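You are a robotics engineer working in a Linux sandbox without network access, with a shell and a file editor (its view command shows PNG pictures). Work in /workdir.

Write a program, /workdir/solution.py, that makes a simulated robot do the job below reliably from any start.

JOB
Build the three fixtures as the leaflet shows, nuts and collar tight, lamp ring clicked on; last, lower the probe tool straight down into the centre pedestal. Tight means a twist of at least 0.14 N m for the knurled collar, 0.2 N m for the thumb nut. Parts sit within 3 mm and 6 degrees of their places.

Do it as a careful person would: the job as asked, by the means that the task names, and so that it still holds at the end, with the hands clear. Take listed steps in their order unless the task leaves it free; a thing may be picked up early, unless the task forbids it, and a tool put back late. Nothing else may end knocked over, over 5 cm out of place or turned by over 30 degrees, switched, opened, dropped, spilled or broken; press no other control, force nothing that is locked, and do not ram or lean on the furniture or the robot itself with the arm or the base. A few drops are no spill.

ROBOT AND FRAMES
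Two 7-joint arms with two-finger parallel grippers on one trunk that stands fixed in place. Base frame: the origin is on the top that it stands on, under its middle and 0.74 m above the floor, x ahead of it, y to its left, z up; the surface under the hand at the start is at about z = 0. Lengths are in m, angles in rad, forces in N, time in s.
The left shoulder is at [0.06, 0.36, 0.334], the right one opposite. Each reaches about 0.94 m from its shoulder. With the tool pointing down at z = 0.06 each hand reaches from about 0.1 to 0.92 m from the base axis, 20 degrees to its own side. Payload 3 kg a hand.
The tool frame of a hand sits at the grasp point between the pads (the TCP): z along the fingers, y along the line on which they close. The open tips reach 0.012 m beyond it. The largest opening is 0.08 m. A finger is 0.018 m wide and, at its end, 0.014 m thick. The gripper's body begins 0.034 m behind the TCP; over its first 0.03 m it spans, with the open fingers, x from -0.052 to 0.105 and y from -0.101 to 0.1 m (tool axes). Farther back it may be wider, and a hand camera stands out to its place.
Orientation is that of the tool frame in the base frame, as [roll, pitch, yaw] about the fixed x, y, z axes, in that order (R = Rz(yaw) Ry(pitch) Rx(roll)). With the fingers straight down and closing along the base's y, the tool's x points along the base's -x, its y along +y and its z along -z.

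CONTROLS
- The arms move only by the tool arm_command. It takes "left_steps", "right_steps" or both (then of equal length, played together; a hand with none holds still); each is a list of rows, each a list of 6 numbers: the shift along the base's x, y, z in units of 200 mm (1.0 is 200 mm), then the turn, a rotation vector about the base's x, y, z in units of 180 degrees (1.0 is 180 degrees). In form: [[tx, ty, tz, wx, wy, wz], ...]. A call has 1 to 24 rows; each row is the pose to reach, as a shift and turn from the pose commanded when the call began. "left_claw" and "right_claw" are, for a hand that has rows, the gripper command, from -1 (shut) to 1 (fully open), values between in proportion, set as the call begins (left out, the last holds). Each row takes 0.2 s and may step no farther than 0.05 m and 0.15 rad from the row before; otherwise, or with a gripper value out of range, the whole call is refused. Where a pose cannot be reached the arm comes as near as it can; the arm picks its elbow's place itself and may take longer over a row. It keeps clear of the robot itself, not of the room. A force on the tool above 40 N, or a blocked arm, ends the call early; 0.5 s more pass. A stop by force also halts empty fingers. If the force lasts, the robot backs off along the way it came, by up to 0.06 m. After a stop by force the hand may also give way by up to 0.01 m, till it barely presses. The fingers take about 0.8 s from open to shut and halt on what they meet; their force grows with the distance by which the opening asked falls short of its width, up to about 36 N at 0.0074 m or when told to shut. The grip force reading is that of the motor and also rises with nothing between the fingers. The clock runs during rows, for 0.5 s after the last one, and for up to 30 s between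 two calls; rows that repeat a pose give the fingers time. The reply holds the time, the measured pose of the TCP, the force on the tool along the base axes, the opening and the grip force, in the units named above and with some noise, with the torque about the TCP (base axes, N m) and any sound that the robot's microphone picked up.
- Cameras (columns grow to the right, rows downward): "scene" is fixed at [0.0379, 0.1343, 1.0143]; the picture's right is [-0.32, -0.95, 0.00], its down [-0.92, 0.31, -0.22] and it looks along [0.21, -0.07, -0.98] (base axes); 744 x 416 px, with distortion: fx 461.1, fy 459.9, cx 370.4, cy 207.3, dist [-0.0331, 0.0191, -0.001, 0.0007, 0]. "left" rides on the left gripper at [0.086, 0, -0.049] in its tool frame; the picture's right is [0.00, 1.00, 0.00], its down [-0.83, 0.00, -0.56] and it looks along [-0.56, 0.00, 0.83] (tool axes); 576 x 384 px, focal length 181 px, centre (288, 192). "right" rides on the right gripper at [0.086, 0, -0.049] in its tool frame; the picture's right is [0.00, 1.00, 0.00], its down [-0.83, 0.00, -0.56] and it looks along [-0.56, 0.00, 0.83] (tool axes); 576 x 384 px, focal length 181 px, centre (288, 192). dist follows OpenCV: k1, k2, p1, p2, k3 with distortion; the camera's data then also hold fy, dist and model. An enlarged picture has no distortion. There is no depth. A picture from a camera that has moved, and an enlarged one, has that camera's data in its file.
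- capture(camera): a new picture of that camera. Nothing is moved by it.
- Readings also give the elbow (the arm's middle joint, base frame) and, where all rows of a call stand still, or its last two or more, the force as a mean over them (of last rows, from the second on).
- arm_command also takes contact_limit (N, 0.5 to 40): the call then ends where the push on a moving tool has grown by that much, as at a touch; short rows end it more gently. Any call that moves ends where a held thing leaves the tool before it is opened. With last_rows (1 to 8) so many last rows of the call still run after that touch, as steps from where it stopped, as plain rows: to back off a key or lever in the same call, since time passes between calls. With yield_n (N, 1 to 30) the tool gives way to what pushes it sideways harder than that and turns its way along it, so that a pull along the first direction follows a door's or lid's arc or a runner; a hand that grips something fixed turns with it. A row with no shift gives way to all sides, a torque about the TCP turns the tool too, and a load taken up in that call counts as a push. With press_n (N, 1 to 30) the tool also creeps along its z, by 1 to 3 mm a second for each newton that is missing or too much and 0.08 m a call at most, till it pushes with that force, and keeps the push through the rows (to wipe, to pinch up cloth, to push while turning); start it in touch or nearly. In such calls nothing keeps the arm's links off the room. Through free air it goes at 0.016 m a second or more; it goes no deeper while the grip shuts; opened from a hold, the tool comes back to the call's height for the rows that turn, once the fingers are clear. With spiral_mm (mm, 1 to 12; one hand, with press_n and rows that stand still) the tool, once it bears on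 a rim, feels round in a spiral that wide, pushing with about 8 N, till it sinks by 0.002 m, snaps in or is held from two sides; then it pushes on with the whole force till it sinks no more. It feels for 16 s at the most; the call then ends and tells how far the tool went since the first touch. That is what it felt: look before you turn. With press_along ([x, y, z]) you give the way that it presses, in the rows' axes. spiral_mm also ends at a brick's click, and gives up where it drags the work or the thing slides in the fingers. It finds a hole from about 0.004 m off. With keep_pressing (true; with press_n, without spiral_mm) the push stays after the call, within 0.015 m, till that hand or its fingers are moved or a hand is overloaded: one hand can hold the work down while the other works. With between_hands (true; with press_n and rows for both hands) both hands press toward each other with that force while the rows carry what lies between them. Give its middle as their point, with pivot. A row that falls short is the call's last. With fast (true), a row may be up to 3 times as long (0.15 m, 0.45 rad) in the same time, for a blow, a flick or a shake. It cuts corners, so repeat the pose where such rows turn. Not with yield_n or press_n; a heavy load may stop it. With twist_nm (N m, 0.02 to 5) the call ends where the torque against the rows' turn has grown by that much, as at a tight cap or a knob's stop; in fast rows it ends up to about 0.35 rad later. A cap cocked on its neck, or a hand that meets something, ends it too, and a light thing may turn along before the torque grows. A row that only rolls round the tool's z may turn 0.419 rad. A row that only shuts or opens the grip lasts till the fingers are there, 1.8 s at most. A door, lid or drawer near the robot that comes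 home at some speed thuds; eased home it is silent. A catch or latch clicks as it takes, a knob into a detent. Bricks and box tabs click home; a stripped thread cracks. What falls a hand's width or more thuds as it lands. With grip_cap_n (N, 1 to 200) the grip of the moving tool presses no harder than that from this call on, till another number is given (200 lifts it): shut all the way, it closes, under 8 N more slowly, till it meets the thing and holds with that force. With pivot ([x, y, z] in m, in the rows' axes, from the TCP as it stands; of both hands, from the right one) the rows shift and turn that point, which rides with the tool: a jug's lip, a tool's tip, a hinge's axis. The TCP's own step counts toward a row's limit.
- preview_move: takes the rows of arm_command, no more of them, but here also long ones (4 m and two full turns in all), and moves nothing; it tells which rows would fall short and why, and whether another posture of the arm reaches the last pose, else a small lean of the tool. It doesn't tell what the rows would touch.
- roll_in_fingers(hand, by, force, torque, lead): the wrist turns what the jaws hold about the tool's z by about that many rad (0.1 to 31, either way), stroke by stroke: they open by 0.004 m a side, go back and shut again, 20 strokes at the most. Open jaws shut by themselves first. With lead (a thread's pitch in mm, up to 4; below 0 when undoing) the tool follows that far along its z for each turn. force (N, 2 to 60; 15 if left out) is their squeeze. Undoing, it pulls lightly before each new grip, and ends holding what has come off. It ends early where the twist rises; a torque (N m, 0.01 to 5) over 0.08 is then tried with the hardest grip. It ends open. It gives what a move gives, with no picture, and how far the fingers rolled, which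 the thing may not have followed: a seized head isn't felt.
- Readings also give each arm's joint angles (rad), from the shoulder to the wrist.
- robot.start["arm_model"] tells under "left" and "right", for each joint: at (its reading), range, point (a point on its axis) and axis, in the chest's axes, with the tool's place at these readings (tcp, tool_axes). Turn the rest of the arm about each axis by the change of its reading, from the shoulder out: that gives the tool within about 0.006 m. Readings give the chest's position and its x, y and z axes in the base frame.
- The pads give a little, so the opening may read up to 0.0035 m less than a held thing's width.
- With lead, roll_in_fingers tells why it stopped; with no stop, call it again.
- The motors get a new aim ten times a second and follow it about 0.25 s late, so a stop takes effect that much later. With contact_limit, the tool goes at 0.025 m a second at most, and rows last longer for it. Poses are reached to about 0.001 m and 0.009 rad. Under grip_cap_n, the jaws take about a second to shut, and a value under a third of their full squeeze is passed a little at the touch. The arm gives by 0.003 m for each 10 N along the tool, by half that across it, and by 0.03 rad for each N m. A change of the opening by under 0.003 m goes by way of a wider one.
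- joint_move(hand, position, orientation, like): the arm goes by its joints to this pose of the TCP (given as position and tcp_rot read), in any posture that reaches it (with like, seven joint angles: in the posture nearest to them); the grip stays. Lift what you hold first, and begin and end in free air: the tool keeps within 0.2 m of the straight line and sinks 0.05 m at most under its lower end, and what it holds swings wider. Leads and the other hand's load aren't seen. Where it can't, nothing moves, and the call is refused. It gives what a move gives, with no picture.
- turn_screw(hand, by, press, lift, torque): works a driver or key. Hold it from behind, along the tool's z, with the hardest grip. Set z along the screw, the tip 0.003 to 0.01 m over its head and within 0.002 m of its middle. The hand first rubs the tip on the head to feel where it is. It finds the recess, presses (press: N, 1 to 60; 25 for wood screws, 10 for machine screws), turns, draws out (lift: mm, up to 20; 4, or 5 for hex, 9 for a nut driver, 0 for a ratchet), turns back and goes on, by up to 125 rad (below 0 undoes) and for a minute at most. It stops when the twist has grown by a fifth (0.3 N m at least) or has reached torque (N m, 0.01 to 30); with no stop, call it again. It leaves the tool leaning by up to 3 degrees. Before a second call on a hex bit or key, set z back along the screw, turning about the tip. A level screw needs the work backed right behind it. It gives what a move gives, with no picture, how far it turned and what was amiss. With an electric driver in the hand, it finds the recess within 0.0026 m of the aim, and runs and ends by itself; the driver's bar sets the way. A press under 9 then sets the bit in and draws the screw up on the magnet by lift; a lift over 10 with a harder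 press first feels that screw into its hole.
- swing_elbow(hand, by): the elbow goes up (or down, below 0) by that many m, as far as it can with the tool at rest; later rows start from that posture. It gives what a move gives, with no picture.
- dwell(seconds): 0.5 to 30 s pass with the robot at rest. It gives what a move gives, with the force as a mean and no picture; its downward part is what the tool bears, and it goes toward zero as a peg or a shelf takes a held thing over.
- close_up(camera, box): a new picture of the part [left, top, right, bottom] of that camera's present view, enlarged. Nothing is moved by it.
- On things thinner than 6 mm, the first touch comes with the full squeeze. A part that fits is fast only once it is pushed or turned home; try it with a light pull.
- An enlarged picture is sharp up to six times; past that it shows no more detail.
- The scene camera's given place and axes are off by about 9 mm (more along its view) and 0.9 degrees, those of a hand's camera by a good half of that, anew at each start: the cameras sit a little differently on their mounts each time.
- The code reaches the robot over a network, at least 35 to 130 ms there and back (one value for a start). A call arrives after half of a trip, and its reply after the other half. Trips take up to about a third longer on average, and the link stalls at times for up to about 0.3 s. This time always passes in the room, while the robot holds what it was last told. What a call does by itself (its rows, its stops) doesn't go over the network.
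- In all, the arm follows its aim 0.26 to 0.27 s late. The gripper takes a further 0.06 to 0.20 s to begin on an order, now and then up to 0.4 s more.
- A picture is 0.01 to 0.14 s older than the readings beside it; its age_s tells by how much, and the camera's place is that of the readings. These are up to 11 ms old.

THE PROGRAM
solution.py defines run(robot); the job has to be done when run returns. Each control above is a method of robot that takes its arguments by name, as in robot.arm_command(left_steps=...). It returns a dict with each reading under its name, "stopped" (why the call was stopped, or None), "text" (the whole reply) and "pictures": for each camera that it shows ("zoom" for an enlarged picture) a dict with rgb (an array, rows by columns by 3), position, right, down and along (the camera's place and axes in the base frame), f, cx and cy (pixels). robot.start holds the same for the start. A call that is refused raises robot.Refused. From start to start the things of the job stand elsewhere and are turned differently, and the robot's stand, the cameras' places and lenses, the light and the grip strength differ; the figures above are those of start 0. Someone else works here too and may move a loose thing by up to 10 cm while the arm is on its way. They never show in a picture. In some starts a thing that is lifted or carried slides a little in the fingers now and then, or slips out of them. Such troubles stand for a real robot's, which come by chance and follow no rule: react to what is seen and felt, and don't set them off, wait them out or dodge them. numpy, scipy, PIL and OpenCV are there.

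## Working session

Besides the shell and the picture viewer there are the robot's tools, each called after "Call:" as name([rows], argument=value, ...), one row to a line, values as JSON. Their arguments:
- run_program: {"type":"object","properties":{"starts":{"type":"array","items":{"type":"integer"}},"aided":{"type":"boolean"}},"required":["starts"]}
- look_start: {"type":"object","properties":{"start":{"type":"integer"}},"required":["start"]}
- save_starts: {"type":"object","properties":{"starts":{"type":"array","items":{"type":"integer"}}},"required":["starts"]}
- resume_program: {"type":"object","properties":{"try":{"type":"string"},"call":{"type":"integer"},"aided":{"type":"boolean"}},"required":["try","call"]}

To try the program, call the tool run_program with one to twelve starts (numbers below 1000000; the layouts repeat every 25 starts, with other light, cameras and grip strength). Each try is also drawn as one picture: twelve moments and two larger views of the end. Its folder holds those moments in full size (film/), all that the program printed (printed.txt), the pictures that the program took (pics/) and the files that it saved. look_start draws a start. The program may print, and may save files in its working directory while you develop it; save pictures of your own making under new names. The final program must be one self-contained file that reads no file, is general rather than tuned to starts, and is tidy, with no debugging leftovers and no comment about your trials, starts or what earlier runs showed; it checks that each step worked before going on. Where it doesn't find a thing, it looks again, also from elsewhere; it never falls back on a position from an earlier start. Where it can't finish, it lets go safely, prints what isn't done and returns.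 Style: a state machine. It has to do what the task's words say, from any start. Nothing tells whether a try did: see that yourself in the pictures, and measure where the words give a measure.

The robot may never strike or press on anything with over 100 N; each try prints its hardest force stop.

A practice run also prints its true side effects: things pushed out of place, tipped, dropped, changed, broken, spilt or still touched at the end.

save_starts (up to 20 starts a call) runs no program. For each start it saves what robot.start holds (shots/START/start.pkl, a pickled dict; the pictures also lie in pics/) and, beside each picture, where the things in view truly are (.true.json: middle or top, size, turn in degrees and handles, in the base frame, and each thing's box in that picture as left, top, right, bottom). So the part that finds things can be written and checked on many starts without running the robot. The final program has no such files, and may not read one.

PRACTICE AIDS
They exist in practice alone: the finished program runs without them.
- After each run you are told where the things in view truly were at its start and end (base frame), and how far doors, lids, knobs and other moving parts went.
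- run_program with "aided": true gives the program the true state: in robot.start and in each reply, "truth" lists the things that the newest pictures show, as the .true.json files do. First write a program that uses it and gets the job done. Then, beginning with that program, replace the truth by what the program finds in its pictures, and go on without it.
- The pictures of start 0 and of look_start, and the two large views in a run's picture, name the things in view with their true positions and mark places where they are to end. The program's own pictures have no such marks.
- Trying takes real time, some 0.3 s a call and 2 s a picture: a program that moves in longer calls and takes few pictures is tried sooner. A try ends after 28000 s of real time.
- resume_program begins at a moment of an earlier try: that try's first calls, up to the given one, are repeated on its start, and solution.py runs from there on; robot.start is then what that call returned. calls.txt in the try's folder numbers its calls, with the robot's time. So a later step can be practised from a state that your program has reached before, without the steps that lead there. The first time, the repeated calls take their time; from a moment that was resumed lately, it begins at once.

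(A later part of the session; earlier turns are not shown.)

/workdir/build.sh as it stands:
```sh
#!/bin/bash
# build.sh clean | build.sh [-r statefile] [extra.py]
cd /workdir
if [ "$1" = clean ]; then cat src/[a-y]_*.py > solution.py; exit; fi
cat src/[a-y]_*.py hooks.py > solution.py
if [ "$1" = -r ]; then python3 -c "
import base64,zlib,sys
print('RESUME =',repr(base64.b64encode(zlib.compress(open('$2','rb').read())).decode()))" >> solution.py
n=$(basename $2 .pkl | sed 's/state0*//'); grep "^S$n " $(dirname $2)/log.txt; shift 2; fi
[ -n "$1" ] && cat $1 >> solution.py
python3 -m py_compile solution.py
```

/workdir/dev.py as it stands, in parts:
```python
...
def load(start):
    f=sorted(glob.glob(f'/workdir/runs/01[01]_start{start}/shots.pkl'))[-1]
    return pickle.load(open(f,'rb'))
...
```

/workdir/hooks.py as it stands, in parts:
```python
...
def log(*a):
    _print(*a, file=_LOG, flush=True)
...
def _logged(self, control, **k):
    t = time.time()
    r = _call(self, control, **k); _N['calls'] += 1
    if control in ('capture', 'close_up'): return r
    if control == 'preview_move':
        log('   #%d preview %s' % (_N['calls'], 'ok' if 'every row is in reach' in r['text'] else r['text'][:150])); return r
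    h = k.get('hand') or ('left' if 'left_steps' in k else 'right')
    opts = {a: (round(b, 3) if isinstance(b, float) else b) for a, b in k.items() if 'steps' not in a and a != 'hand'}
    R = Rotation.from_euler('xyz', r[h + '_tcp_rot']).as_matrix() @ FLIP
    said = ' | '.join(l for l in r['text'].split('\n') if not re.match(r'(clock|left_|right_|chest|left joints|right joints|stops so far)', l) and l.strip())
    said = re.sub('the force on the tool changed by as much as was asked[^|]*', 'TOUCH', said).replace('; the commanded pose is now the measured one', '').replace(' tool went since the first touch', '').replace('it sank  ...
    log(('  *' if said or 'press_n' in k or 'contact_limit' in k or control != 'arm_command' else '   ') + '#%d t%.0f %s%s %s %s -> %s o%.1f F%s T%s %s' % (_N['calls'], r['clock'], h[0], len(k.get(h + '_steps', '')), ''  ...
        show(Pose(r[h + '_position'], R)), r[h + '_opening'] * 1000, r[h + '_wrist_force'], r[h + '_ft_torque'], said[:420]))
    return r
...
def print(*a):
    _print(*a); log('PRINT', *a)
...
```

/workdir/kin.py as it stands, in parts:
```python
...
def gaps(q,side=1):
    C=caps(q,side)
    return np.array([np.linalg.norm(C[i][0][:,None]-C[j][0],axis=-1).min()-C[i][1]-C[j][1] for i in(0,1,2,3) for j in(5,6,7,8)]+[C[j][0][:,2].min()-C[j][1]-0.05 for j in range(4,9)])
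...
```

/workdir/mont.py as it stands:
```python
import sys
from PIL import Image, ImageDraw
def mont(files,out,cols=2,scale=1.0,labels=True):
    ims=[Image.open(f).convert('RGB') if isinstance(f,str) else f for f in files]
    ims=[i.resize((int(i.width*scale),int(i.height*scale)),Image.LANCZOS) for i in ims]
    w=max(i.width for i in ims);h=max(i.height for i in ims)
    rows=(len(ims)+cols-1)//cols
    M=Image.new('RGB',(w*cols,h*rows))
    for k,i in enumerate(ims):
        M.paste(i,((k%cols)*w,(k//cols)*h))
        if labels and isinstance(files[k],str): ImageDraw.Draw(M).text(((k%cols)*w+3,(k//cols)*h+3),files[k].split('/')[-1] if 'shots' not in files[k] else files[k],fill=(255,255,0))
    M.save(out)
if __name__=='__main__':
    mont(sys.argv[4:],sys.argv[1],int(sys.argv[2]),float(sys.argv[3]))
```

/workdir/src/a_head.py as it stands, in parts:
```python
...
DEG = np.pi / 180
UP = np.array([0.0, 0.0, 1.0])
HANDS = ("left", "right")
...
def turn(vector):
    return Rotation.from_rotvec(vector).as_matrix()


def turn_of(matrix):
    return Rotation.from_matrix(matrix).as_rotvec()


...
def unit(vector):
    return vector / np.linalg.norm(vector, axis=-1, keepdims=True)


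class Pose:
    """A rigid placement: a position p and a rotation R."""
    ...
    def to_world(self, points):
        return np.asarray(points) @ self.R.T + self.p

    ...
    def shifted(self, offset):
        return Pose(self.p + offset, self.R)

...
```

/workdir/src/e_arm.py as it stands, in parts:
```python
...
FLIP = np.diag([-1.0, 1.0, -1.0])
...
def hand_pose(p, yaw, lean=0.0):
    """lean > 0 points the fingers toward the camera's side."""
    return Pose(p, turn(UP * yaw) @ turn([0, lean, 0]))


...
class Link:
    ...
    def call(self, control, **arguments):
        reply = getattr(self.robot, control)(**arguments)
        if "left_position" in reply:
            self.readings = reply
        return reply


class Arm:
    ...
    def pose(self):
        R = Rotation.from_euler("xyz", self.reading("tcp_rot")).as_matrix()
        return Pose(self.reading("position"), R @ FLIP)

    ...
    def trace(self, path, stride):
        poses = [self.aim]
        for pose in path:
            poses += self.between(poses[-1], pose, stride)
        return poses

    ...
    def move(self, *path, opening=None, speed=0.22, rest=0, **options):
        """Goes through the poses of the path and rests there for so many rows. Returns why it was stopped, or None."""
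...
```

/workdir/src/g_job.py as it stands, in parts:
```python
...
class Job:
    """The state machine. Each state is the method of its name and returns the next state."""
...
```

```bash
cd /workdir && W=200 ./lg | tail -40; grep -A14 "GRASP steel" runs/021_start3/log.txt | head -30 | cut -c1-200
```

```text
  *#174 t302 r9   -> (520.1 76.4 262.1 y63.0 t3.9) o45.8 F[0.0, -0.3, -0.2] right hand out of reach, approached as far as the arm can: row 1 (row 1: joint 1 at its end (1 is at the shoulder); short by
  *#175 t303 r9  {cl: 6} -> (520.0 76.6 260.9 y63.0 t3.9) o45.8 F[0.6, 0.3, 0.3] right hand out of reach, approached as far as the arm can: row 1 (row 1: joint 1 at its end (1 is at the shoulder); sho
  *#178 t306 r18   -> (519.9 76.5 259.8 y63.0 t3.9) o46.1 F[0.0, 0.1, 0.0] right hand out of reach, approached as far as the arm can: row 1 (row 1: joint 1 at its end (1 is at the shoulder); short by 
PRINT steel plate: the fingers did not close on it
S55 #178 APPROACH steel plate right grip (0.0 0.0 12.7 y0.0 t0.0) w38 goal (310.1 81.6 23.5 y90.0 t0.0) final
  *#179 t307 r7  {right_claw: 0.145} -> (520.1 77.6 259.8 y63.0 t3.9) o46.1 F[0.0, -0.1, -0.7] right hand out of reach, approached as far as the arm can: row 1 (row 1: joint 1 at its end (1 is at the 
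  *#180 t308 r10  {right_claw: 0.145} -> (519.8 77.7 259.2 y63.0 t3.9) o46.1 F[-0.2, 0.7, -0.7] right hand out of reach, approached as far as the arm can: row 1 (row 1: joint 1 at its end (1 is at the
  FIT24 refine steel plate sup 0.78 n283 d=[-0.29 -0.01 -0.01] (320.9 257.2 0.0 y87.4 t5.9)
  *#182 t309 r13   -> (518.5 77.6 258.5 y63.0 t3.9) o46.1 F[0.1, 0.0, 0.0] right hand out of reach, approached as far as the arm can: row 1 (row 1: joint 1 at its end (1 is at the shoulder); short by 
  *#183 t310 r6   -> (518.0 78.3 257.8 y63.4 t3.8) o46.1 F[0.2, 1.4, 0.2] right hand out of reach, approached as far as the arm can: row 1 (row 1: joint 1 at its end (1 is at the shoulder); short by 0
  *#184 t311 r8   -> (517.3 78.7 256.8 y63.4 t3.8) o46.1 F[-0.3, -0.2, 0.2] right hand out of reach, approached as far as the arm can: row 1 (row 1: joint 1 at its end (1 is at the shoulder); short by
  *#185 t311 r8   -> (516.3 79.8 255.8 y63.4 t3.8) o46.1 F[-0.2, -0.1, 1.2] right hand out of reach, approached as far as the arm can: row 1 (row 1: joint 1 at its end (1 is at the shoulder); short by
  *#186 t312 r9  {cl: 6} -> (516.6 80.0 255.1 y63.4 t3.9) o46.1 F[-0.6, 0.1, -0.5] right hand out of reach, approached as far as the arm can: row 1 (row 1: joint 1 at its end (1 is at the shoulder); s
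  *#189 t316 r18   -> (515.8 80.0 254.7 y63.4 t3.6) o45.5 F[-0.1, -0.6, -0.3] right hand out of reach, approached as far as the arm can: row 1 (row 1: joint 1 at its end (1 is at the shoulder); short 
PRINT steel plate: the fingers did not close on it
S57 #189 APPROACH steel plate right grip (0.0 0.0 12.7 y0.0 t0.0) w38 goal (310.1 81.6 23.5 y90.0 t0.0) final
  *#190 t316 r7  {right_claw: 0.145} -> (515.8 80.2 254.9 y63.4 t3.5) o45.5 F[-0.6, -1.1, -0.1] right hand out of reach, approached as far as the arm can: row 1 (row 1: joint 1 at its end (1 is at the
  *#191 t317 r10  {right_claw: 0.145} -> (515.9 80.9 253.8 y63.4 t3.5) o45.5 F[-1.1, 0.7, -0.1] right hand out of reach, approached as far as the arm can: row 1 (row 1: joint 1 at its end (1 is at the
  FIT25 refine steel plate sup 0.79 n283 d=[ 0.15  0.06 -0.01] (321.0 257.2 0.0 y87.2 t5.7)
  *#193 t319 r12   -> (514.9 81.1 253.0 y63.4 t3.4) o45.5 F[0.1, -0.2, -0.1] right hand out of reach, approached as far as the arm can: row 1 (row 1: joint 1 at its end (1 is at the shoulder); short b
  *#194 t319 r6   -> (514.8 81.1 252.2 y63.4 t3.5) o45.5 F[-0.7, 0.7, -0.7] right hand out of reach, approached as far as the arm can: row 1 (row 1: joint 1 at its end (1 is at the shoulder); short by
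  *#195 t320 r8   -> (513.3 81.9 251.2 y63.8 t3.3) o45.5 F[-0.3, 0.5, -0.9] right hand out of reach, approached as far as the arm can: row 1 (row 1: joint 1 at its end (1 is at the shoulder); short by
  *#196 t321 r8   -> (512.7 82.6 250.8 y63.9 t3.4) o45.5 F[0.0, 0.2, -0.2] right hand out of reach, approached as far as the arm can: row 1 (row 1: joint 1 at its end (1 is at the shoulder); short by 
  *#197 t322 r9  {cl: 6} -> (512.7 82.7 249.9 y63.9 t3.3) o45.5 F[0.7, -0.5, 0.1] right hand out of reach, approached as far as the arm can: row 1 (row 1: joint 1 at its end (1 is at the shoulder); sh
  *#200 t325 r17   -> (512.7 82.7 249.7 y63.9 t3.3) o45.6 F[-0.7, 0.3, 0.0] right hand out of reach, approached as far as the arm can: row 1 (row 1: joint 1 at its end (1 is at the shoulder); short by
PRINT steel plate: the fingers did not close on it
S59 #200 APPROACH steel plate right grip (0.0 0.0 12.7 y0.0 t0.0) w38 goal (310.1 81.6 23.5 y90.0 t0.0) final
  *#201 t326 r7  {right_claw: 0.145} -> (512.6 82.5 249.5 y63.9 t3.5) o45.6 F[0.5, -0.3, -0.1] right hand out of reach, approached as far as the arm can: row 1 (row 1: joint 1 at its end (1 is at the 
  *#202 t327 r10  {right_claw: 0.145} -> (512.6 83.7 249.7 y63.9 t3.3) o45.6 F[-0.3, -0.2, -0.1] right hand out of reach, approached as far as the arm can: row 1 (row 1: joint 1 at its end (1 is at th
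  FIT26 refine steel plate sup 0.83 n283 d=[-0.08  0.19 -0.01] (320.9 257.4 0.0 y87.2 t5.5)
  *#204 t328 r12   -> (512.0 84.3 248.2 y63.8 t2.9) o45.6 F[-0.6, 0.0, 0.5] right hand out of reach, approached as far as the arm can: row 1 (row 1: joint 1 at its end (1 is at the shoulder); short by
  *#205 t329 r6   -> (511.1 84.1 246.7 y63.9 t3.0) o45.6 F[0.1, 0.2, 0.5] right hand out of reach, approached as far as the arm can: row 1 (row 1: joint 1 at its end (1 is at the shoulder); short by 0
  *#206 t330 r8   -> (508.6 85.8 244.4 y64.3 t2.9) o45.6 F[-0.1, -0.5, -0.5] right hand out of reach, approached as far as the arm can: row 1 (row 1: joint 1 at its end (1 is at the shoulder); short b
  *#207 t331 r8   -> (507.4 86.1 243.1 y64.3 t2.9) o45.6 F[-0.2, -0.5, -0.6] right hand out of reach, approached as far as the arm can: row 1 (row 1: joint 1 at its end (1 is at the shoulder); short b
  *#208 t332 r8  {cl: 6} -> (507.4 87.1 242.4 y64.3 t2.9) o45.6 F[0.1, -0.3, -0.6] right hand out of reach, approached as far as the arm can: row 1 (row 1: joint 1 at its end (1 is at the shoulder); s
  *#211 t335 r17   -> (507.1 87.0 241.5 y64.3 t2.7) o45.2 F[-0.2, -0.2, 0.4] right hand out of reach, approached as far as the arm can: row 1 (row 1: joint 1 at its end (1 is at the shoulder); short b
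PRINT steel plate: the fingers did not close on it
S61 #211 GIVE_UP steel plate 
PRINT Stopped: the fingers did not close on it
PRINT Not done: steel plate, brass core, blue ring, spring contact, green cell, pedestal barrel, knurled collar, lamp ring, reader housing, key tool, stylus tool, probe tool
S50 #148 GRASP steel plate real 272 
  *#149 t280 r13   -> (532.3 67.9 277.7 y61.9 t4.9) o46.2 F[0.8, 0.2, 0.1] T[0.0, 0.01, -0.01] right hand out of reach, approached as far as the arm can: row 1 (row 1: joint 1 at its end (1 is at the 
  *#150 t281 r6   -> (530.6 68.1 276.5 y61.9 t4.9) o46.2 F[-0.2, -0.1, -0.1] T[-0.01, -0.02, 0.0] right hand out of reach, approached as far as the arm can: row 1 (row 1: joint 1 at its end (1 is at t
  *#151 t282 r9   -> (529.6 69.5 274.3 y61.9 t4.9) o46.2 F[-0.1, -0.4, -0.7] T[-0.02, -0.01, 0.02] right hand out of reach, approached as far as the arm can: row 1 (row 1: joint 1 at its end (1 is at 
  *#152 t283 r9   -> (529.8 69.4 273.4 y62.0 t4.9) o46.2 F[-0.5, 0.1, -0.4] T[-0.02, -0.04, 0.01] right hand out of reach, approached as far as the arm can: row 1 (row 1: joint 1 at its end (1 is at t
  *#153 t284 r9  {'contact_limit': 6} -> (528.6 70.0 272.8 y62.4 t4.6) o46.2 F[0.0, -0.5, -0.1] T[-0.04, 0.03, 0.0] right hand out of reach, approached as far as the arm can: row 1 (row 1: joint 1 at 
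   #154 t285 r1  {'right_claw': -1.0} -> (528.7 70.1 272.7 y62.4 t4.6) o0.0 F[0.0, -0.1, 0.7] T[-0.02, 0.0, -0.02] 
   #155 t286 r1  {'right_claw': 0.145} -> (528.7 70.1 272.6 y62.4 t4.6) o45.5 F[-0.7, 0.5, -0.3] T[0.0, 0.01, 0.01] 
  *#156 t287 r19   -> (528.4 70.3 272.1 y62.4 t4.5) o45.5 F[0.0, 0.0, 0.6] T[0.0, -0.02, 0.02] right hand out of reach, approached as far as the arm can: row 1 (row 1: joint 1 at its end (1 is at the 
PRINT steel plate: the fingers did not close on it
S51 #156 APPROACH steel plate real 277 right grip (0.0 0.0 12.7 y0.0 t0.0) w38 goal (310.1 81.6 23.5 y90.0 t0.0) final
  *#157 t288 r8  {'right_claw': 0.145} -> (528.3 70.3 272.1 y62.4 t4.6) o45.5 F[0.5, 0.0, -0.1] T[0.01, -0.02, 0.0] right hand out of reach, approached as far as the arm can: row 1 (row 1: joint 1 at 
  *#158 t289 r11  {'right_claw': 0.145} -> (527.1 71.4 270.9 y62.4 t4.6) o45.5 F[0.1, 0.1, 0.4] T[0.01, -0.03, 0.04] right hand out of reach, approached as far as the arm can: row 1 (row 1: joint 1 at
  FIT22 refine steel plate sup 0.72 n283 d=[-0.04 -0.1  -0.02] (320.8 257.0 0.1 y87.7 t6.2)
S52 #159 GRASP steel plate real 279 
  *#160 t290 r13   -> (527.2 71.4 271.0 y62.4 t4.5) o45.5 F[0.5, 0.2, 0.2] T[0.02, 0.02, -0.02] right hand out of reach, approached as far as the arm can: row 1 (row 1: joint 1 at its end (1 is at the
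  *#161 t291 r6   -> (526.3 71.6 270.0 y62.4 t4.6) o45.5 F[0.7, -0.2, 0.6] T[-0.02, -0.01, 0.03] right hand out of reach, approached as far as the arm can: row 1 (row 1: joint 1 at its end (1 is at th
  *#162 t291 r9   -> (525.0 72.8 268.5 y62.4 t4.3) o45.5 F[-0.4, -0.2, -0.6] T[-0.04, -0.05, 0.0] right hand out of reach, approached as far as the arm can: row 1 (row 1: joint 1 at its end (1 is at t
  *#163 t292 r9   -> (524.0 73.0 267.4 y62.4 t4.2) o45.5 F[0.5, -0.4, 0.4] T[0.02, -0.01, -0.02] right hand out of reach, approached as far as the arm can: row 1 (row 1: joint 1 at its end (1 is at th
  *#164 t293 r9  {'contact_limit': 6} -> (524.3 73.7 266.8 y62.4 t4.2) o45.5 F[0.5, 0.0, 0.5] T[-0.02, -0.02, -0.01] right hand out of reach, approached as far as the arm can: row 1 (row 1: joint 1 at
   #165 t294 r1  {'right_claw': -1.0} -> (524.4 73.7 266.6 y63.0 t4.3) o0.0 F[0.3, -0.1, -0.3] T[-0.04, 0.01, 0.03] 
   #166 t296 r1  {'right_claw': 0.145} -> (524.4 73.7 266.6 y63.0 t4.3) o45.8 F[0.1, 0.3, -0.3] T[-0.01, -0.04, 0.02] 
  *#167 t296 r18   -> (523.5 73.9 266.2 y63.0 t4.3) o45.8 F[-0.7, 0.6, 0.2] T[-0.01, 0.0, 0.01] right hand out of reach, approached as far as the arm can: row 1 (row 1: joint 1 at its end (1 is at the
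PRINT steel plate: the fingers did not close on it
S53 #167 APPROACH steel plate real 284 right grip (0.0 0.0 12.7 y0.0 t0.0) w38 goal (310.1 81.6 23.5 y90.0 t0.0) final
  *#168 t297 r7  {'right_claw': 0.145} -> (523.5 74.0 266.2 y63.0 t4.2) o45.8 F[0.0, 0.2, 0.5] T[-0.03, -0.03, 0.01] right hand out of reach, approached as far as the arm can: row 1 (row 1: joint 1 at
  *#169 t298 r11  {'right_claw': 0.145} -> (523.6 74.4 265.3 y63.0 t4.3) o45.8 F[0.8, 0.5, 0.9] T[0.01, 0.0, -0.04] right hand out of reach, approached as far as the arm can: row 1 (row 1: joint 1 at 
  FIT23 refine steel plate sup 0.74 n283 d=[ 0.32  0.16 -0.01] (321.1 257.2 0.0 y87.5 t6.0)
S54 #170 GRASP steel plate real 286 
  *#171 t299 r13   -> (522.5 74.3 265.7 y63.0 t4.3) o45.8 F[0.3, 0.5, 0.2] T[0.0, -0.01, 0.01] right hand out of reach, approached as far as the arm can: row 1 (row 1: joint 1 at its end (1 is at the 
```

```bash
cd /workdir && sed -n '/INSPECT steel/,/GRASP steel/p' runs/021_start3/log.txt | head -32 | cut -c1-520; python3 - <<'E'
import pickle
s=pickle.load(open('shots/3/start.pkl','rb'))
import numpy as np
for h in('left','right'):
    m=s['arm_model'][h]
    for k,v in m.items(): print(h,k,np.round(np.array(v),3).tolist())
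print([k for k in s])
E
cat kin.py | head -70
```

```text
S47 #132 INSPECT steel plate real 250 
   #133 preview ok
   #134 t253 l6   -> (322.1 222.6 93.9 y-90.0 t20.0) o28.3 F[0.9, 1.0, 0.8] T[-0.01, 0.0, -0.04] 
   #135 t254 l3   -> (321.1 230.6 70.1 y-89.9 t20.1) o28.3 F[0.0, 0.0, -0.4] T[0.0, 0.02, -0.01] 
   #137 preview ok
   #138 t260 l24   -> (321.6 316.1 69.8 y89.9 t40.2) o28.3 F[-0.2, 0.5, 0.4] T[-0.01, -0.01, 0.0] 
   #139 t261 l3   -> (320.7 305.3 57.0 y89.7 t40.2) o28.3 F[1.5, 0.6, 0.2] T[0.0, 0.03, 0.01] 
  FIT20 slanted steel plate sup 0.95 n468 d=[ 0.51 -0.07  3.61] (322.5 256.4 0.1 y85.8 t6.5)
S48 #140 PLAN steel plate real 261 
   #141 preview left hand would fall short: row 17, 18, 19, 20 (row 17: joint 5, 7 at its end (1 is at the shoulder); short by 0.038 m and 0.035 rad; another posture 
   #142 t268 l13   -> (321.1 491.0 279.4 y89.8 t40.1) o28.3 F[0.6, 0.1, -0.1] T[0.01, 0.01, -0.02] 
   #143 t271 l12   -> (360.0 638.3 279.0 y20.0 t0.3) o28.3 F[-0.4, -0.2, -0.1] T[0.01, 0.01, 0.0] 
   #144 preview ok
S49 #144 APPROACH steel plate real 267 right grip (0.0 0.0 12.7 y0.0 t0.0) w38 goal (310.1 81.6 23.5 y90.0 t0.0) final
   #145 t277 r24  {'right_claw': 0.145} -> (547.2 40.2 280.4 y59.3 t4.7) o46.2 F[0.0, 0.6, -0.2] T[-0.02, 0.0, -0.03] 
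  *#146 t278 r8  {'right_claw': 0.145} -> (532.7 67.0 279.3 y62.0 t4.8) o46.2 F[1.0, 0.0, 0.3] T[0.0, -0.01, -0.04] right hand out of reach, approached as far as the arm can: row 1 (row 1: joint 1 at its end (1 is at the shoulder); short by 0.009 m and 0.017 rad)
  *#147 t279 r11  {'right_claw': 0.145} -> (531.8 67.1 278.9 y62.0 t4.9) o46.2 F[-0.1, 0.9, 0.1] T[-0.03, 0.01, -0.04] right hand out of reach, approached as far as the arm can: row 1 (row 1: joint 1 at its end (1 is at the shoulder); short by 0.037 m and 0.052 rad)
  FIT21 refine steel plate sup 0.72 n283 d=[-1.66  0.78 -0.02] (320.9 257.1 0.1 y87.8 t6.4)
S50 #148 GRASP steel plate real 272 
left at [-0.012, -0.257, 0.015, 2.418, 0.005, 0.982, -0.0]
left range [[-2.862, 2.862], [-1.728, 1.728], [-2.862, 2.862], [0.105, 3.037], [-2.862, 2.862], [-0.576, 3.124], [-3.648, 2.077]]
left point [[0.06, 0.36, 0.0], [0.06, 0.36, 0.0], [-0.02, 0.359, 0.306], [0.059, 0.359, 0.327], [0.424, 0.358, 0.182], [0.424, 0.358, 0.182], [0.512, 0.358, 0.075]]
left axis [[0.0, 0.0, -1.0], [-0.012, 1.0, 0.0], [0.255, 0.003, -0.967], [0.002, 1.0, 0.004], [-0.831, -0.0, 0.556], [-0.0, 1.0, 0.0], [0.0, 0.0, 1.0]]
from dev import *
from scipy.optimize import minimize
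DH=[(0,0.333,0),(0,0,-np.pi/2),(0,0.316,np.pi/2),(0.0825,0,np.pi/2),(-0.0825,0.384,-np.pi/2),(0,0,np.pi/2),(0.088,0,np.pi/2)]
LO=np.array([-2.862,-1.728,-2.862,0.105,-2.862,-0.576,-3.648]);HI=np.array([2.862,1.728,2.862,3.037,2.862,3.124,2.077])
def frames(q,side=1):
    qp=np.array([-side*q[0],q[1],-side*q[2],-q[3],-side*q[4],np.pi-q[5],-side*q[6]+np.pi/4]) 
    T=np.eye(4);F=[T]
    for (a,d,al),t in zip(DH,qp):
        c,s,ca,sa=np.cos(t),np.sin(t),np.cos(al),np.sin(al)
        T=T@np.array([[c,-s,0,a],[s*ca,c*ca,-sa,-sa*d],[s*sa,c*sa,ca,ca*d],[0,0,0,1]]);F.append(T)
    return F
def fk(q,side=1):
    T=frames(q,side)[-1]; return Pose(T[:3,3]+T[:3,2]*0.207,T[:3,:3]@turn([0,0,-np.pi/4])@np.diag([1,-1,-1.]))
CAPS=[(0,(-.06,0,.06),(0,0,.05),.085),(1,(0,0,-.25),(0,0,0),.062),(2,(0,0,-.07),(0,0,.07),.06),(3,(0,0,-.25),(0,0,-.07),.06),(4,(0,0,-.06),(0,0,.06),.06),(5,(0,0,-.31),(0,0,-.21),.06),(5,(0,.08,-.2),(0,.08,0),.045),(6,(0,0,-.05),(0,0,.02),.055),(7,(0,0,-.04),(0,0,.09),.05)]
def caps(q,side=1):
    F=frames(q,side);t=np.linspace(0,1,7)[:,None]
    return [((np.array(a)*(1-t)+np.array(b)*t)@F[i][:3,:3].T+F[i][:3,3],r) for i,a,b,r in CAPS]
def gaps(q,side=1):
    C=caps(q,side)
    return np.array([np.linalg.norm(C[i][0][:,None]-C[j][0],axis=-1).min()-C[i][1]-C[j][1] for i in(0,1,2,3) for j in(5,6,7,8)]+[C[j][0][:,2].min()-C[j][1]-0.05 for j in range(4,9)])
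def best(P,q0,side=1):
    def eq(x):
        T=fk(x[:7],side); return np.r_[(T.p-P.p)*5,turn_of(T.R@P.R.T)]
    def ineq(x): return np.r_[x[:7]-LO-x[7],HI-x[:7]-x[7],gaps(x[:7],side)*8-x[7]]
    r=minimize(lambda x:-x[7],np.r_[q0,0],method='SLSQP',constraints=[dict(type='eq',fun=eq),dict(type='ineq',fun=ineq)],options=dict(maxiter=60))
    return r.x,np.abs(eq(r.x)).max()<1e-3
if __name__=='__main__':
    S=pickle.load(open('shots/0/start.pkl','rb'))
    for h,s in(('left',1),('right',-1)):
        T=fk(S[h+'_joint angles'],s); print(show(T),S[h+'_position'])
    rng=np.random.default_rng(0)
    for r,lean in((0.128,30),(0.16,10)):
        P=hand_pose((r,0,0.016),np.pi,-lean*DEG); out=[]
        for i in range(40):
            x,ok=best(P,rng.uniform(LO,HI))
            if ok and x[7]>-0.05 and not any(np.abs(x-o).max()<0.3 for o in out): out.append(x)
        print(r,lean)
        for x in sorted(out,key=lambda x:-x[7]): print(x,'elbow',frames(x[:7])[4][:3,3],'wrist',frames(x[:7])[5][:3,3])Traceback (most recent call last):
    return bound(*args, **kwds)
numpy._core._exceptions._UFuncOutputCastingError: Cannot cast ufunc 'multiply' output from dtype('float64') to dtype('bool') with casting rule 'same_kind'

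During handling of the above exception, another exception occurred:

Traceback (most recent call last):
  File "<stdin>", line 6, in <module>
numpy._core._exceptions._UFuncOutputCastingError: Cannot cast ufunc 'multiply' output from dtype('float64') to dtype('bool') with casting rule 'same_kind'
```

```bash
cd /workdir && sed -n 140,148p runs/021_start3/calls.txt | cut -c1-300; python3 - <<'E'
import pickle
s=pickle.load(open('shots/3/start.pkl','rb'))
print(s['arm_model'])
print([k for k in s]); print(s['text'][:1500] if 'text' in s else '')
E
grep -h "joint_move\|swing_elbow" runs/*/log.txt runs/*/calls.txt | cut -c1-300| head -20
```

```text
140 261.2 s close_up
141 265.1 s preview_move
142 268.4 s arm_command
143 271.4 s arm_command
144 271.8 s preview_move
145 277.3 s arm_command
146 278.3 s arm_command
147 279.1 s arm_command
148 279.1 s close_up
{'left': {'at': [-0.01222, -0.25744, 0.01484, 2.41763, 0.00454, 0.98157, -0.00017], 'range': [[-2.86234, 2.86234], [-1.72788, 1.72788], [-2.86234, 2.86234], [0.10472, 3.03687], [-2.86234, 2.86234], [-0.57596, 3.12414], [-3.64774, 2.07694]], 'point': [[0.06, 0.36, 0.0], [0.06, 0.36, 0.0], [-0.0205, 0.359, 0.3056], [0.0593, 0.3588, 0.3266], [0.4244, 0.3585, 0.1818], [0.4244, 0.3585, 0.1818], [0.5124, 0.3585, 0.0748]], 'axis': [[0.0, 0.0, -1.0], [-0.0122, 0.9999, 0.0], [0.2547, 0.0031, -0.967], [0.0022, 1.0, 0.0038], [-0.8313, -0.0003, 0.5558], [-0.0003, 1.0, 0.0], [0.0001, 0.0, 1.0]], 'slides': [False, False, False, False, False, False, False], 'tcp': [0.5124, 0.3585, -0.0252], 'tool_axes': [[-1.0, -0.0001, 0.0001], [-0.0001, 1.0, 0.0], [-0.0001, 0.0, -1.0]]}, 'right': {'at': [0.35221, 0.1117, 0.08727, 2.06088, -0.01169, 0.96953, 0.44541], 'range': [[-2.86234, 2.86234], [-1.72788, 1.72788], [-2.86234, 2.86234], [0.10472, 3.03687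], [-2.86234, 2.86234], [-0.57596, 3.12414], [-3.64774, 2.07694]], 'point': [[0.06, -0.36, 0.0], [0.06, -0.36, 0.0], [0.0931, -0.3479, 0.3141], [0.1672, -0.3129, 0.3049], [0.4955, -0.1573, 0.1557], [0.4955, -0.1573, 0.1557], [0.5749, -0.1194, 0.0487]], 'axis': [[0.0, 0.0, 1.0], [-0.3449, 0.9386, 0.0], [0.1046, 0.0384, 0.9938], [-0.4248, 0.9052, 0.0097], [0.7442, 0.3553, -0.5657], [-0.4308, 0.9024, 0.0], [0.0, 0.0, -1.0]], 'slides': [False, False, False, False, False, False, False], 'tcp': [0.5749, -0.1194, -0.0513], 'tool_axes': [[-1.0, 0.0, 0.0], [0.0, 1.0, 0.0], [0.0, 0.0, -1.0]]}}
['stopped', 'text', 'clock', 'left_position', 'left_tcp_rot', 'left_wrist_force', 'left_ft_torque', 'left_opening', 'left_gripper_force', 'left_joint angles', 'left_elbow', 'right_position', 'right_tcp_rot', 'right_wrist_force', 'right_ft_torque', 'right_opening', 'right_gripper_force', 'right_joint angles', 'right_elbow', 'chest position', 'chest axes', 'pictures', 'arm_model']
clock: 0.0
left_position: [0.5123, 0.3584, 0.3087]
left_tcp_rot: [3.141, 0.0, 3.141]
left_wrist_force: [-0.4, 0.3, 0.2]
left_ft_torque: [0.03, -0.03, 0.02]
left_opening: 0.0801
left_gripper_force: 0.0
left_joint angles: [-0.012, -0.258, 0.016, 2.417, 0.005, 0.981, 0.0]
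left_elbow: [0.0593, 0.36, 0.6588]
right_position: [0.5748, -0.1193, 0.2828]
right_tcp_rot: [3.141, 0.0, 3.141]
right_wrist_force: [-0.9, 0.1, 0.1]
right_ft_torque: [0.02, -0.03, 0.01]
right_opening: 0.0798
right_gripper_force: 0.1
right_joint angles: [0.353, 0.112, 0.087, 2.061, -0.012, 0.969, 0.445]
right_elbow: [0.164, -0.3119, 0.6396]
chest position: [-0.0, 0.0, 0.3341]
chest axes: [[1.0, 0.0, 0.0], [0.0, 1.0, 0.0], [0.0, 0.0, 1.0]]
8 10.2 s joint_move
22 15.6 s joint_move
23 20.0 s joint_move
37 25.6 s joint_move
```

```bash
cd /workdir && python3 - <<'E'
p='hooks.py'; s=open(p).read()
s=s.replace("o%.1f F%s T%s %s' % (","o%.1f F%s T%s q%s %s' % (").replace("r[h + '_ft_torque'], said[:420]","r[h + '_ft_torque'], str(np.round(r[h + '_joint angles'], 1).tolist()).replace(' ', ''), said[:420]")
open(p,'w').write(s)
p='lg'; s=open(p).read()
s=s.replace("s/ real [0-9]+//","s/ q\\[[^]]*\\]//; s/ real [0-9]+//")
open(p,'w').write(s)
E
cat > x.py <<'E'
def run(robot):
    job=Job(robot); L,R=job.arms
    def go(a,*path):
        P=a.trace(path,(0.044,0.14))[1:]
        for k in range(0,len(P),6): a.move(*P[k:k+6])
    go(L,L.pose.shifted(UP*0.03),hand_pose((0.36,0.64,0.28),20*DEG))
    log('park'); go(R,R.pose.shifted(UP*0.03),hand_pose((0.36,-0.64,0.28),-20*DEG))
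    log('to plate'); go(R,hand_pose((0.31,-0.17,0.28),90*DEG),hand_pose((0.31,-0.17,0.05),90*DEG))
    log('near base'); go(R,hand_pose((0.31,-0.17,0.15),90*DEG),hand_pose((0.25,-0.30,0.15),190*DEG,25*DEG),hand_pose((0.25,-0.30,0.05),190*DEG,25*DEG))
    log('out'); go(R,hand_pose((0.25,-0.30,0.15),190*DEG,25*DEG),hand_pose((0.33,-0.5,0.15),0))
    log('park'); go(R,hand_pose((0.33,-0.5,0.28),0),hand_pose((0.36,-0.64,0.28),-20*DEG))
    log('across'); go(R,hand_pose((0.32,0.257,0.28),86*DEG))
    def jm(a,P,like=None):
        k=dict(like=like) if like else {}
        try: job.link.call('joint_move',hand=a.hand,position=P.p.tolist(),orientation=Rotation.from_matrix(P.R@FLIP).as_euler('xyz').tolist(),**k)
        except robot.Refused as e: log('refused',e)
        a.aim=a.pose
    log('jm'); jm(R,hand_pose((0.36,-0.64,0.28),-20*DEG),[-0.75,-0.4,0,2.5,0,1,-0.4])
    jm(R,hand_pose((0.32,0.2,0.2),86*DEG),[1.1,0.4,0,1.8,0,1,0])
    jm(R,hand_pose((0.31,-0.17,0.15),90*DEG),[0.65,-0.1,0,2.7,0,0.3,-0.9])
    jm(R,hand_pose((0.31,-0.17,0.15),90*DEG),[1.15,-0.1,-0.5,2.7,0,0.3,-0.9])
    jm(R,hand_pose((0.31,-0.17,0.15),90*DEG),[0.65,-0.1,0,2.7,0,0.3,-0.9])
    jm(R,hand_pose((0.31,-0.17,0.15),-90*DEG),[0.65,-0.1,0,2.7,0,0.3,2])
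    log('down'); go(R,hand_pose((0.31,-0.17,0.07),-90*DEG))
E
./build.sh x.py
```

```text
(no output)
```

Call:
run_program(starts=[3])

```text
start 3: the program ran to its end; ended at 61 s after 33 calls; force stops 0; side effects: none; picture: runs/022_start3/film.png
truly, at the start (base frame, m): rotary base middle [0.136, 0.098, 0.009], turned -124.0 degrees; steel plate middle [0.323, 0.257, 0.004], turned -94.0 degrees; chrome barrel middle [0.405, 0.288, 0.022], turned -90.0 degrees; blue ring middle [0.234, 0.194, 0.005], turned -59.0 degrees; brass core middle [0.405, 0.246, 0.02], turned -90.0 degrees; trial key tool middle [0.405, -0.325, 0.056], turned -90.0 degrees; pedestal block middle [0.318, -0.467, 0.02], turned -74.0 degrees; green cell middle [0.422, 0.374, 0.013], turned -102.0 degrees; spring contact middle [0.405, 0.204, 0.024], turned -90.0 degrees; pedestal barrel middle [0.405, 0.162, 0.035], turned -90.0 degrees; trial probe tool middle [0.405, -0.269, 0.047], turned -90.0 degrees; nest base middle [0.249, -0.306, 0.006], turned -98.0 degrees; reader housing middle [0.337, -0.328, 0.007], turned -101.0 degrees; trial stylus tool middle [0.405, -0.381, 0.047], turned -90.0 degrees; knurled collar middle [0.226, 0.26, 0.007], turned -88.0 degrees; lamp ring middle [0.297, 0.406, 0.005], turned -109.0 degrees
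truly, at the end (base frame, m): rotary base middle [0.136, 0.098, 0.009], turned -124.0 degrees; steel plate middle [0.323, 0.257, 0.004], turned -94.0 degrees; chrome barrel middle [0.405, 0.288, 0.022], turned -90.0 degrees; blue ring middle [0.234, 0.194, 0.005], turned -59.0 degrees; brass core middle [0.405, 0.246, 0.02], turned -90.0 degrees; trial key tool middle [0.405, -0.325, 0.056], turned -90.0 degrees; pedestal block middle [0.318, -0.467, 0.02], turned -74.0 degrees; green cell middle [0.422, 0.374, 0.013], turned -102.0 degrees; spring contact middle [0.405, 0.204, 0.024], turned -90.0 degrees; pedestal barrel middle [0.405, 0.162, 0.035], turned -90.0 degrees; trial probe tool middle [0.405, -0.269, 0.047], turned -90.0 degrees; nest base middle [0.249, -0.306, 0.006], turned -98.0 degrees; reader housing middle [0.337, -0.328, 0.007], turned -101.0 degrees; trial stylus tool middle [0.405, -0.381, 0.047], turned -90.0 degrees; knurled collar middle [0.226, 0.26, 0.007], turned -88.0 degrees; lamp ring middle [0.297, 0.406, 0.005], turned -109.0 degrees
```

```bash
cd /workdir && sed -E "s/ o[0-9.]+ F\[[^]]*\] T\[[^]]*\]//; s/\{'position.*'like'/like/" runs/022_start3/log.txt | cut -c1-260
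```

```text
   #1 t2 l6   -> (441.1 551.8 304.4 y12.4 t0.2) q[-0.2,-0.3,-0.2,2.5,-0.1,1.0,-0.2] 
   #2 t3 l3   -> (359.9 639.0 278.1 y20.1 t0.1) q[-0.4,-0.4,-0.4,2.6,-0.2,0.9,-0.3] 
park
   #3 t5 r6   -> (579.1 -326.3 303.2 y-6.2 t0.2) q[0.2,-0.1,-0.1,2.2,-0.0,1.0,0.2] 
   #4 t7 r6   -> (485.9 -529.7 289.3 y-13.8 t0.3) q[-0.1,-0.2,-0.3,2.4,-0.1,0.9,-0.1] 
   #5 t9 r5   -> (359.1 -640.4 278.1 y-20.0 t0.1) q[-0.3,-0.4,-0.5,2.6,-0.2,0.9,-0.2] 
to plate
   #6 t11 r6   -> (426.6 -415.2 279.5 y27.2 t0.4) q[0.1,-0.5,-0.3,2.7,-0.2,0.9,-0.5] 
   #7 t12 r6   -> (355.4 -216.8 279.3 y74.4 t0.3) q[0.5,-0.6,-0.1,2.8,-0.1,1.0,-0.8] 
   #8 t14 r6   -> (308.9 -170.4 125.8 y90.0 t0.1) q[0.7,-0.2,-0.0,3.0,-0.0,0.4,-0.9] 
   #9 t15 r2   -> (309.7 -169.4 48.3 y89.9 t0.1) q[0.7,0.1,-0.0,3.0,0.0,0.0,-0.9] 
near base
   #10 t17 r6   -> (302.5 -202.7 149.6 y111.7 t5.2) q[1.0,-0.4,-0.5,3.0,-0.5,0.6,-1.0] 
  *#11 t18 r6   -> (296.3 -221.1 149.7 y124.3 t8.6) q[1.3,-0.7,-1.0,3.0,-1.1,0.9,-0.8] right hand out of reach, approached as far as the arm can: row 3 (row 3: the arm would meet the robot's body; short by 0.013 m and 0.157 rad)
  *#12 t19 r11   -> (296.3 -221.1 149.7 y124.3 t8.6) q[1.3,-0.7,-1.0,3.0,-1.1,0.9,-0.8] right hand out of reach, approached as far as the arm can: row 1 (row 1: the arm would meet the robot's body; short by 0.009 m and 0.105 rad)
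  *#13 t20 r11   -> (296.3 -221.0 149.7 y124.3 t8.6) q[1.3,-0.7,-1.0,3.0,-1.1,0.9,-0.8] right hand out of reach, approached as far as the arm can: row 1 (row 1: the arm would meet the robot's body; short by 0.012 m and 0.122 rad)
out
  *#14 t21 r6   -> (296.3 -221.0 149.7 y124.3 t8.6) q[1.3,-0.7,-1.0,3.0,-1.1,0.9,-0.8] right hand out of reach, approached as far as the arm can: row 1 (row 1: the arm would meet the robot's body; short by 0.01 m and 0.122 rad)
  *#15 t22 r12   -> (296.3 -221.0 149.7 y124.3 t8.6) q[1.3,-0.7,-1.0,3.0,-1.1,0.9,-0.8] right hand out of reach, approached as far as the arm can: row 1 (row 1: the arm would meet the robot's body; short by 0.009 m and 0.122 rad)
  *#16 t22 r12   -> (296.3 -221.0 149.7 y124.3 t8.6) q[1.3,-0.7,-1.0,3.0,-1.1,0.9,-0.8] right hand out of reach, approached as far as the arm can: row 1 (row 1: the arm would meet the robot's body; short by 0.016 m and 0.105 rad)
  *#17 t23 r9   -> (296.3 -221.0 149.7 y124.3 t8.6) q[1.3,-0.7,-1.0,3.0,-1.1,0.9,-0.8] right hand out of reach, approached as far as the arm can: row 1 (row 1: the arm would meet the robot's body; short by 0.036 m and 0.035 rad)
  *#18 t24 r12   -> (298.7 -226.7 149.6 y122.8 t8.5) q[1.3,-0.7,-1.0,3.0,-1.1,0.9,-0.8] right hand out of reach, approached as far as the arm can: row 1 (row 1: the arm would meet the robot's body; short by 0.022 m and 0.087 rad)
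   #19 t28 r16   -> (328.1 -497.7 150.3 y-0.1 t0.4) q[0.5,-0.7,-1.2,2.9,-1.0,0.8,0.2] 
park
   #20 t30 r6   -> (356.5 -602.2 279.9 y-14.7 t0.4) q[0.4,-0.8,-1.0,2.6,-0.8,1.2,0.2] 
   #21 t30 r1   -> (359.3 -638.6 279.3 y-19.7 t0.2) q[0.4,-0.8,-1.1,2.5,-0.7,1.2,0.2] 
across
   #22 t32 r6   -> (492.3 -523.7 280.3 y1.2 t0.0) q[0.9,-0.6,-1.2,2.4,-0.6,1.1,0.1] 
   #23 t34 r6   -> (571.9 -350.1 281.3 y22.3 t0.6) q[1.5,-0.4,-1.4,2.2,-0.4,1.0,-0.0] 
   #24 t36 r6   -> (577.1 -134.5 279.3 y43.7 t0.6) q[2.3,-0.4,-1.8,2.1,-0.5,1.1,-0.0] 
   #25 t38 r6   -> (499.6 76.8 282.3 y64.6 t0.1) q[2.9,-0.6,-1.9,1.8,-0.7,1.2,0.1] 
  *#26 t39 r6   -> (480.0 104.1 281.6 y67.6 t0.5) q[2.9,-1.1,-1.6,1.8,-1.1,1.5,0.3] right hand out of reach, approached as far as the arm can: row 1 (row 1: joint 1 at its end (1 is at the shoulder); short by 0.006 m and 0.017 rad)
jm
  *#27 t45 r0 joint_move like: [-0.75, -0.4, 0, 2.5, 0, 1, -0.4]} -> (360.0 -639.8 279.8 y-20.0 t0.3) q[-0.7,-0.3,-0.1,2.6,-0.0,0.9,-0.4] 
  *#28 t49 r0 joint_move like: [1.1, 0.4, 0, 1.8, 0, 1, 0]} -> (319.5 199.9 199.6 y85.9 t0.1) q[0.9,0.4,0.3,1.9,-0.1,0.8,-0.3] 
  *#29 t51 r0 joint_move like: [0.65, -0.1, 0, 2.7, 0, 0.3, -0.9]} -> (310.5 -170.1 150.4 y89.9 t0.1) q[0.8,-0.3,-0.2,3.0,-0.2,0.5,-0.8] 
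  *#30 t52 r0 joint_move like: [1.15, -0.1, -0.5, 2.7, 0, 0.3, -0.9]} -> (310.2 -170.3 150.0 y89.9 t0.0) q[1.0,-0.3,-0.4,3.0,-0.3,0.5,-0.7] 
  *#31 t53 r0 joint_move like: [0.65, -0.1, 0, 2.7, 0, 0.3, -0.9]} -> (310.1 -170.3 150.0 y89.9 t0.1) q[0.9,-0.3,-0.3,3.0,-0.2,0.5,-0.8] 
  *#32 t58 r0 joint_move like: [0.65, -0.1, 0, 2.7, 0, 0.3, 2]} -> (309.6 -170.0 150.0 y-90.0 t0.1) q[0.4,-0.3,0.3,3.0,0.2,0.5,2.1] 
down
   #33 t60 r2   -> (312.2 -169.6 68.5 y-89.9 t0.0) q[-0.8,-0.6,1.8,2.8,1.4,0.6,1.3] 
```

```bash
cd /workdir && cat > k2.py <<'E'
from dev import *
import kin
S=pickle.load(open('shots/3/start.pkl','rb'))
class Chain:
    def __init__(self, model, chest):
        self.at, self.axes = np.array(model["at"]), unit(np.array(model["axis"]))
        self.points = np.array(model["point"]) + chest
        self.low, self.high = np.array(model["range"]).T
        self.hand = Pose(np.add(model["tcp"], chest), Rotation.from_matrix(np.transpose(model["tool_axes"])).as_matrix() @ FLIP)
    def forward(self, joints):
        link, axes, points = Pose(), [], []
        for R, axis, point in zip(turn(self.axes * (joints - self.at)[:, None]), self.axes, self.points):
            axes.append(link.R @ axis); points.append(link.to_world(point))
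            link = link * Pose(point - R @ point, R)
        hand = link * self.hand
        self.pts=np.array(points)
        return hand, np.vstack([np.cross(axes, hand.p - points).T / 0.3, np.transpose(axes)])
    def solve(self, pose, joints, fixed=None):
        for _ in range(40):
            hand, J = self.forward(joints)
            miss = np.r_[(pose.p - hand.p) / 0.3, turn_of(pose.R @ hand.R.T)]
            if np.linalg.norm(miss) < 1e-3: return joints
            if fixed is not None: J[:, fixed] = 0
            d = J.T @ np.linalg.solve(J @ J.T + 1e-4*np.eye(6), miss)
            joints = joints + d * min(1, 0.3/np.abs(d).max())
C={h:Chain(S['arm_model'][h],np.array(S['chest position'])) for h in HANDS}
if __name__=='__main__':
  c=C['left']; base=np.array([0.06,0.36,0])
  for r in (0.18,0.22,0.26,0.30,0.34,0.38,0.45,0.6):
    for z in (0.02,0.12):
        P=hand_pose(base+[r,0,z],0); out=[]
        q=c.solve(hand_pose(base+[0.45,0,z],0),np.array([0,0,0,2.5,0,0.5,0.]))
        q=c.solve(hand_pose(base+[0.45,0,z],0),np.r_[q[:4],0.3,q[5:]],4)
        for q5 in (0.3,0.7,1.1,1.5,1.9,2.3):
            q[4]=q5; q=c.solve(hand_pose(base+[0.45,0,z],0),q,4); w=q
            for rr in np.linspace(0.45,r,8):
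                w=c.solve(hand_pose(base+[rr,0,z],0),w,4) if w is not None else None
            if w is None: out.append('-'); continue
            J=c.forward(w)[1]
            out.append('%s s%.2f g%.0f e%.2f'%(str(np.round(w,1).tolist()).replace(' ',''),np.linalg.svd(J)[1][-1],kin.gaps(w)[:16].min()*1000,c.pts[3][2]))
        print(r,z,' '.join(out[k] for k in (0,1,3,5)))
E
OPENBLAS_NUM_THREADS=1 python3 k2.py
```

```text
0.18 0.02 [-0.3,0.3,0.4,3.3,0.3,-0.4,-0.2] s0.22 g-27 e0.61 [-0.6,0.4,0.8,3.2,0.7,-0.5,-0.5] s0.18 g-37 e0.60 - [2.5,1.4,-0.8,3.2,2.3,1.5,-0.7] s0.25 g-68 e0.33
0.18 0.12 [3.1,0.9,-2.9,3.4,0.3,0.6,-0.1] s0.15 g-38 e0.60 [3.1,0.9,-2.6,3.4,0.7,0.7,-0.3] s0.15 g-46 e0.59 [2.7,1.3,-1.7,3.3,1.5,1.3,-0.6] s0.17 g-95 e0.42 [3.0,2.1,-0.7,3.4,2.3,2.3,-0.4] s0.12 g-86 e0.12
0.22 0.02 [-0.2,0.3,0.3,3.2,0.3,-0.3,-0.2] s0.22 g11 e0.62 [-0.5,0.3,0.7,3.1,0.7,-0.3,-0.5] s0.19 g1 e0.61 - [2.5,1.7,-0.8,3.1,2.3,1.7,-0.6] s0.27 g-53 e0.23
0.22 0.12 [3.1,0.6,-2.9,3.3,0.3,0.4,-0.2] s0.26 g7 e0.64 [2.9,0.6,-2.6,3.3,0.7,0.5,-0.4] s0.24 g-8 e0.64 [2.4,1.3,-1.6,3.2,1.5,1.3,-0.8] s0.28 g-92 e0.43 [2.8,2.4,-0.8,3.2,2.3,2.5,-0.5] s0.19 g-83 e0.06
0.26 0.02 [-0.1,0.3,0.2,3.1,0.3,-0.2,-0.2] s0.17 g50 e0.62 [-0.3,0.3,0.4,3.0,0.7,-0.2,-0.5] s0.13 g40 e0.62 - [2.4,2.0,-0.9,3.0,2.3,1.9,-0.6] s0.30 g-29 e0.16
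0.26 0.12 [3.0,0.4,-2.9,3.2,0.3,0.4,-0.2] s0.34 g43 e0.66 [2.7,0.4,-2.4,3.1,0.7,0.4,-0.4] s0.31 g25 e0.65 [2.2,1.3,-1.6,3.0,1.5,1.3,-0.9] s0.37 g-54 e0.42 [2.6,2.6,-0.9,3.1,2.3,2.5,-0.5] s0.23 g-50 e0.04
0.3 0.02 [-0.0,0.3,0.1,3.0,0.3,-0.1,-0.2] s0.15 g58 e0.62 [0.0,0.3,0.2,2.9,0.7,-0.1,-0.5] s0.10 g60 e0.61 [1.0,0.4,-0.7,2.8,1.5,0.3,-1.1] s0.16 g44 e0.60 [2.3,2.1,-0.9,2.9,2.3,2.0,-0.6] s0.33 g-8 e0.12
0.3 0.12 [2.8,0.3,-2.7,3.0,0.3,0.4,-0.2] s0.28 g53 e0.66 [2.4,0.3,-2.2,3.0,0.7,0.4,-0.5] s0.26 g38 e0.65 [2.0,1.3,-1.6,2.9,1.5,1.3,-0.9] s0.44 g-15 e0.41 [2.3,2.7,-1.1,3.0,2.3,2.6,-0.6] s0.24 g-9 e0.04
0.34 0.02 [0.1,0.3,-0.0,2.8,0.3,-0.0,-0.2] s0.16 g65 e0.61 [0.2,0.3,-0.1,2.8,0.7,0.0,-0.5] s0.12 g67 e0.61 [1.3,0.6,-1.0,2.7,1.5,0.5,-1.0] s0.27 g60 e0.56 [2.2,2.3,-1.0,2.8,2.3,2.0,-0.6] s0.35 g15 e0.10
0.34 0.12 [2.5,0.2,-2.4,2.9,0.3,0.4,-0.2] s0.22 g61 e0.66 [2.1,0.3,-1.9,2.9,0.7,0.5,-0.5] s0.21 g49 e0.64 [1.9,1.3,-1.6,2.8,1.5,1.3,-0.9] s0.49 g21 e0.41 [2.1,2.7,-1.3,2.9,2.3,2.5,-0.6] s0.22 g29 e0.04
0.38 0.02 [0.1,0.3,-0.1,2.7,0.3,0.1,-0.2] s0.20 g71 e0.60 [0.4,0.4,-0.2,2.7,0.7,0.1,-0.5] s0.17 g73 e0.60 [1.4,0.8,-1.1,2.6,1.5,0.7,-1.0] s0.35 g77 e0.52 [2.0,2.3,-1.1,2.7,2.3,2.1,-0.6] s0.35 g40 e0.09
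0.38 0.12 [1.9,0.1,-1.8,2.8,0.3,0.4,-0.2] s0.10 g68 e0.65 [1.7,0.3,-1.6,2.8,0.7,0.5,-0.5] s0.18 g69 e0.63 [1.7,1.4,-1.5,2.7,1.5,1.4,-0.9] s0.53 g55 e0.40 [1.8,2.7,-1.5,2.7,2.3,2.5,-0.6] s0.21 g65 e0.05
0.45 0.02 [0.2,0.4,-0.1,2.5,0.3,0.2,-0.2] s0.27 g82 e0.59 [0.5,0.5,-0.4,2.5,0.7,0.3,-0.5] s0.25 g83 e0.58 [1.3,1.1,-1.1,2.4,1.5,0.9,-0.9] s0.45 g87 e0.45 [1.7,2.4,-1.4,2.5,2.3,2.1,-0.6] s0.36 g84 e0.09
0.45 0.12 [0.8,0.2,-0.8,2.6,0.3,0.5,-0.2] s0.24 g79 e0.63 [1.3,0.4,-1.2,2.5,0.7,0.6,-0.5] s0.27 g81 e0.61 [1.5,1.4,-1.5,2.4,1.5,1.4,-0.9] s0.55 g84 e0.38 [1.4,2.6,-1.8,2.5,2.3,2.4,-0.6] s0.27 g82 e0.07
0.6 0.02 [0.2,0.7,-0.2,2.0,0.3,0.5,-0.2] s0.43 g97 e0.53 [0.6,0.8,-0.5,1.9,0.7,0.6,-0.5] s0.41 g97 e0.51 [1.1,1.4,-1.2,1.9,1.5,1.2,-0.7] s0.49 g98 e0.36 [1.1,2.4,-1.8,1.9,2.3,2.0,-0.5] s0.42 g98 e0.12
0.6 0.12 [0.4,0.5,-0.4,2.0,0.3,0.7,-0.2] s0.46 g96 e0.58 [0.8,0.7,-0.8,2.0,0.7,0.8,-0.4] s0.44 g97 e0.55 [1.2,1.5,-1.5,1.9,1.5,1.5,-0.7] s0.51 g98 e0.36 [0.9,2.4,-2.1,2.0,2.3,2.2,-0.5] s0.45 g97 e0.13
```

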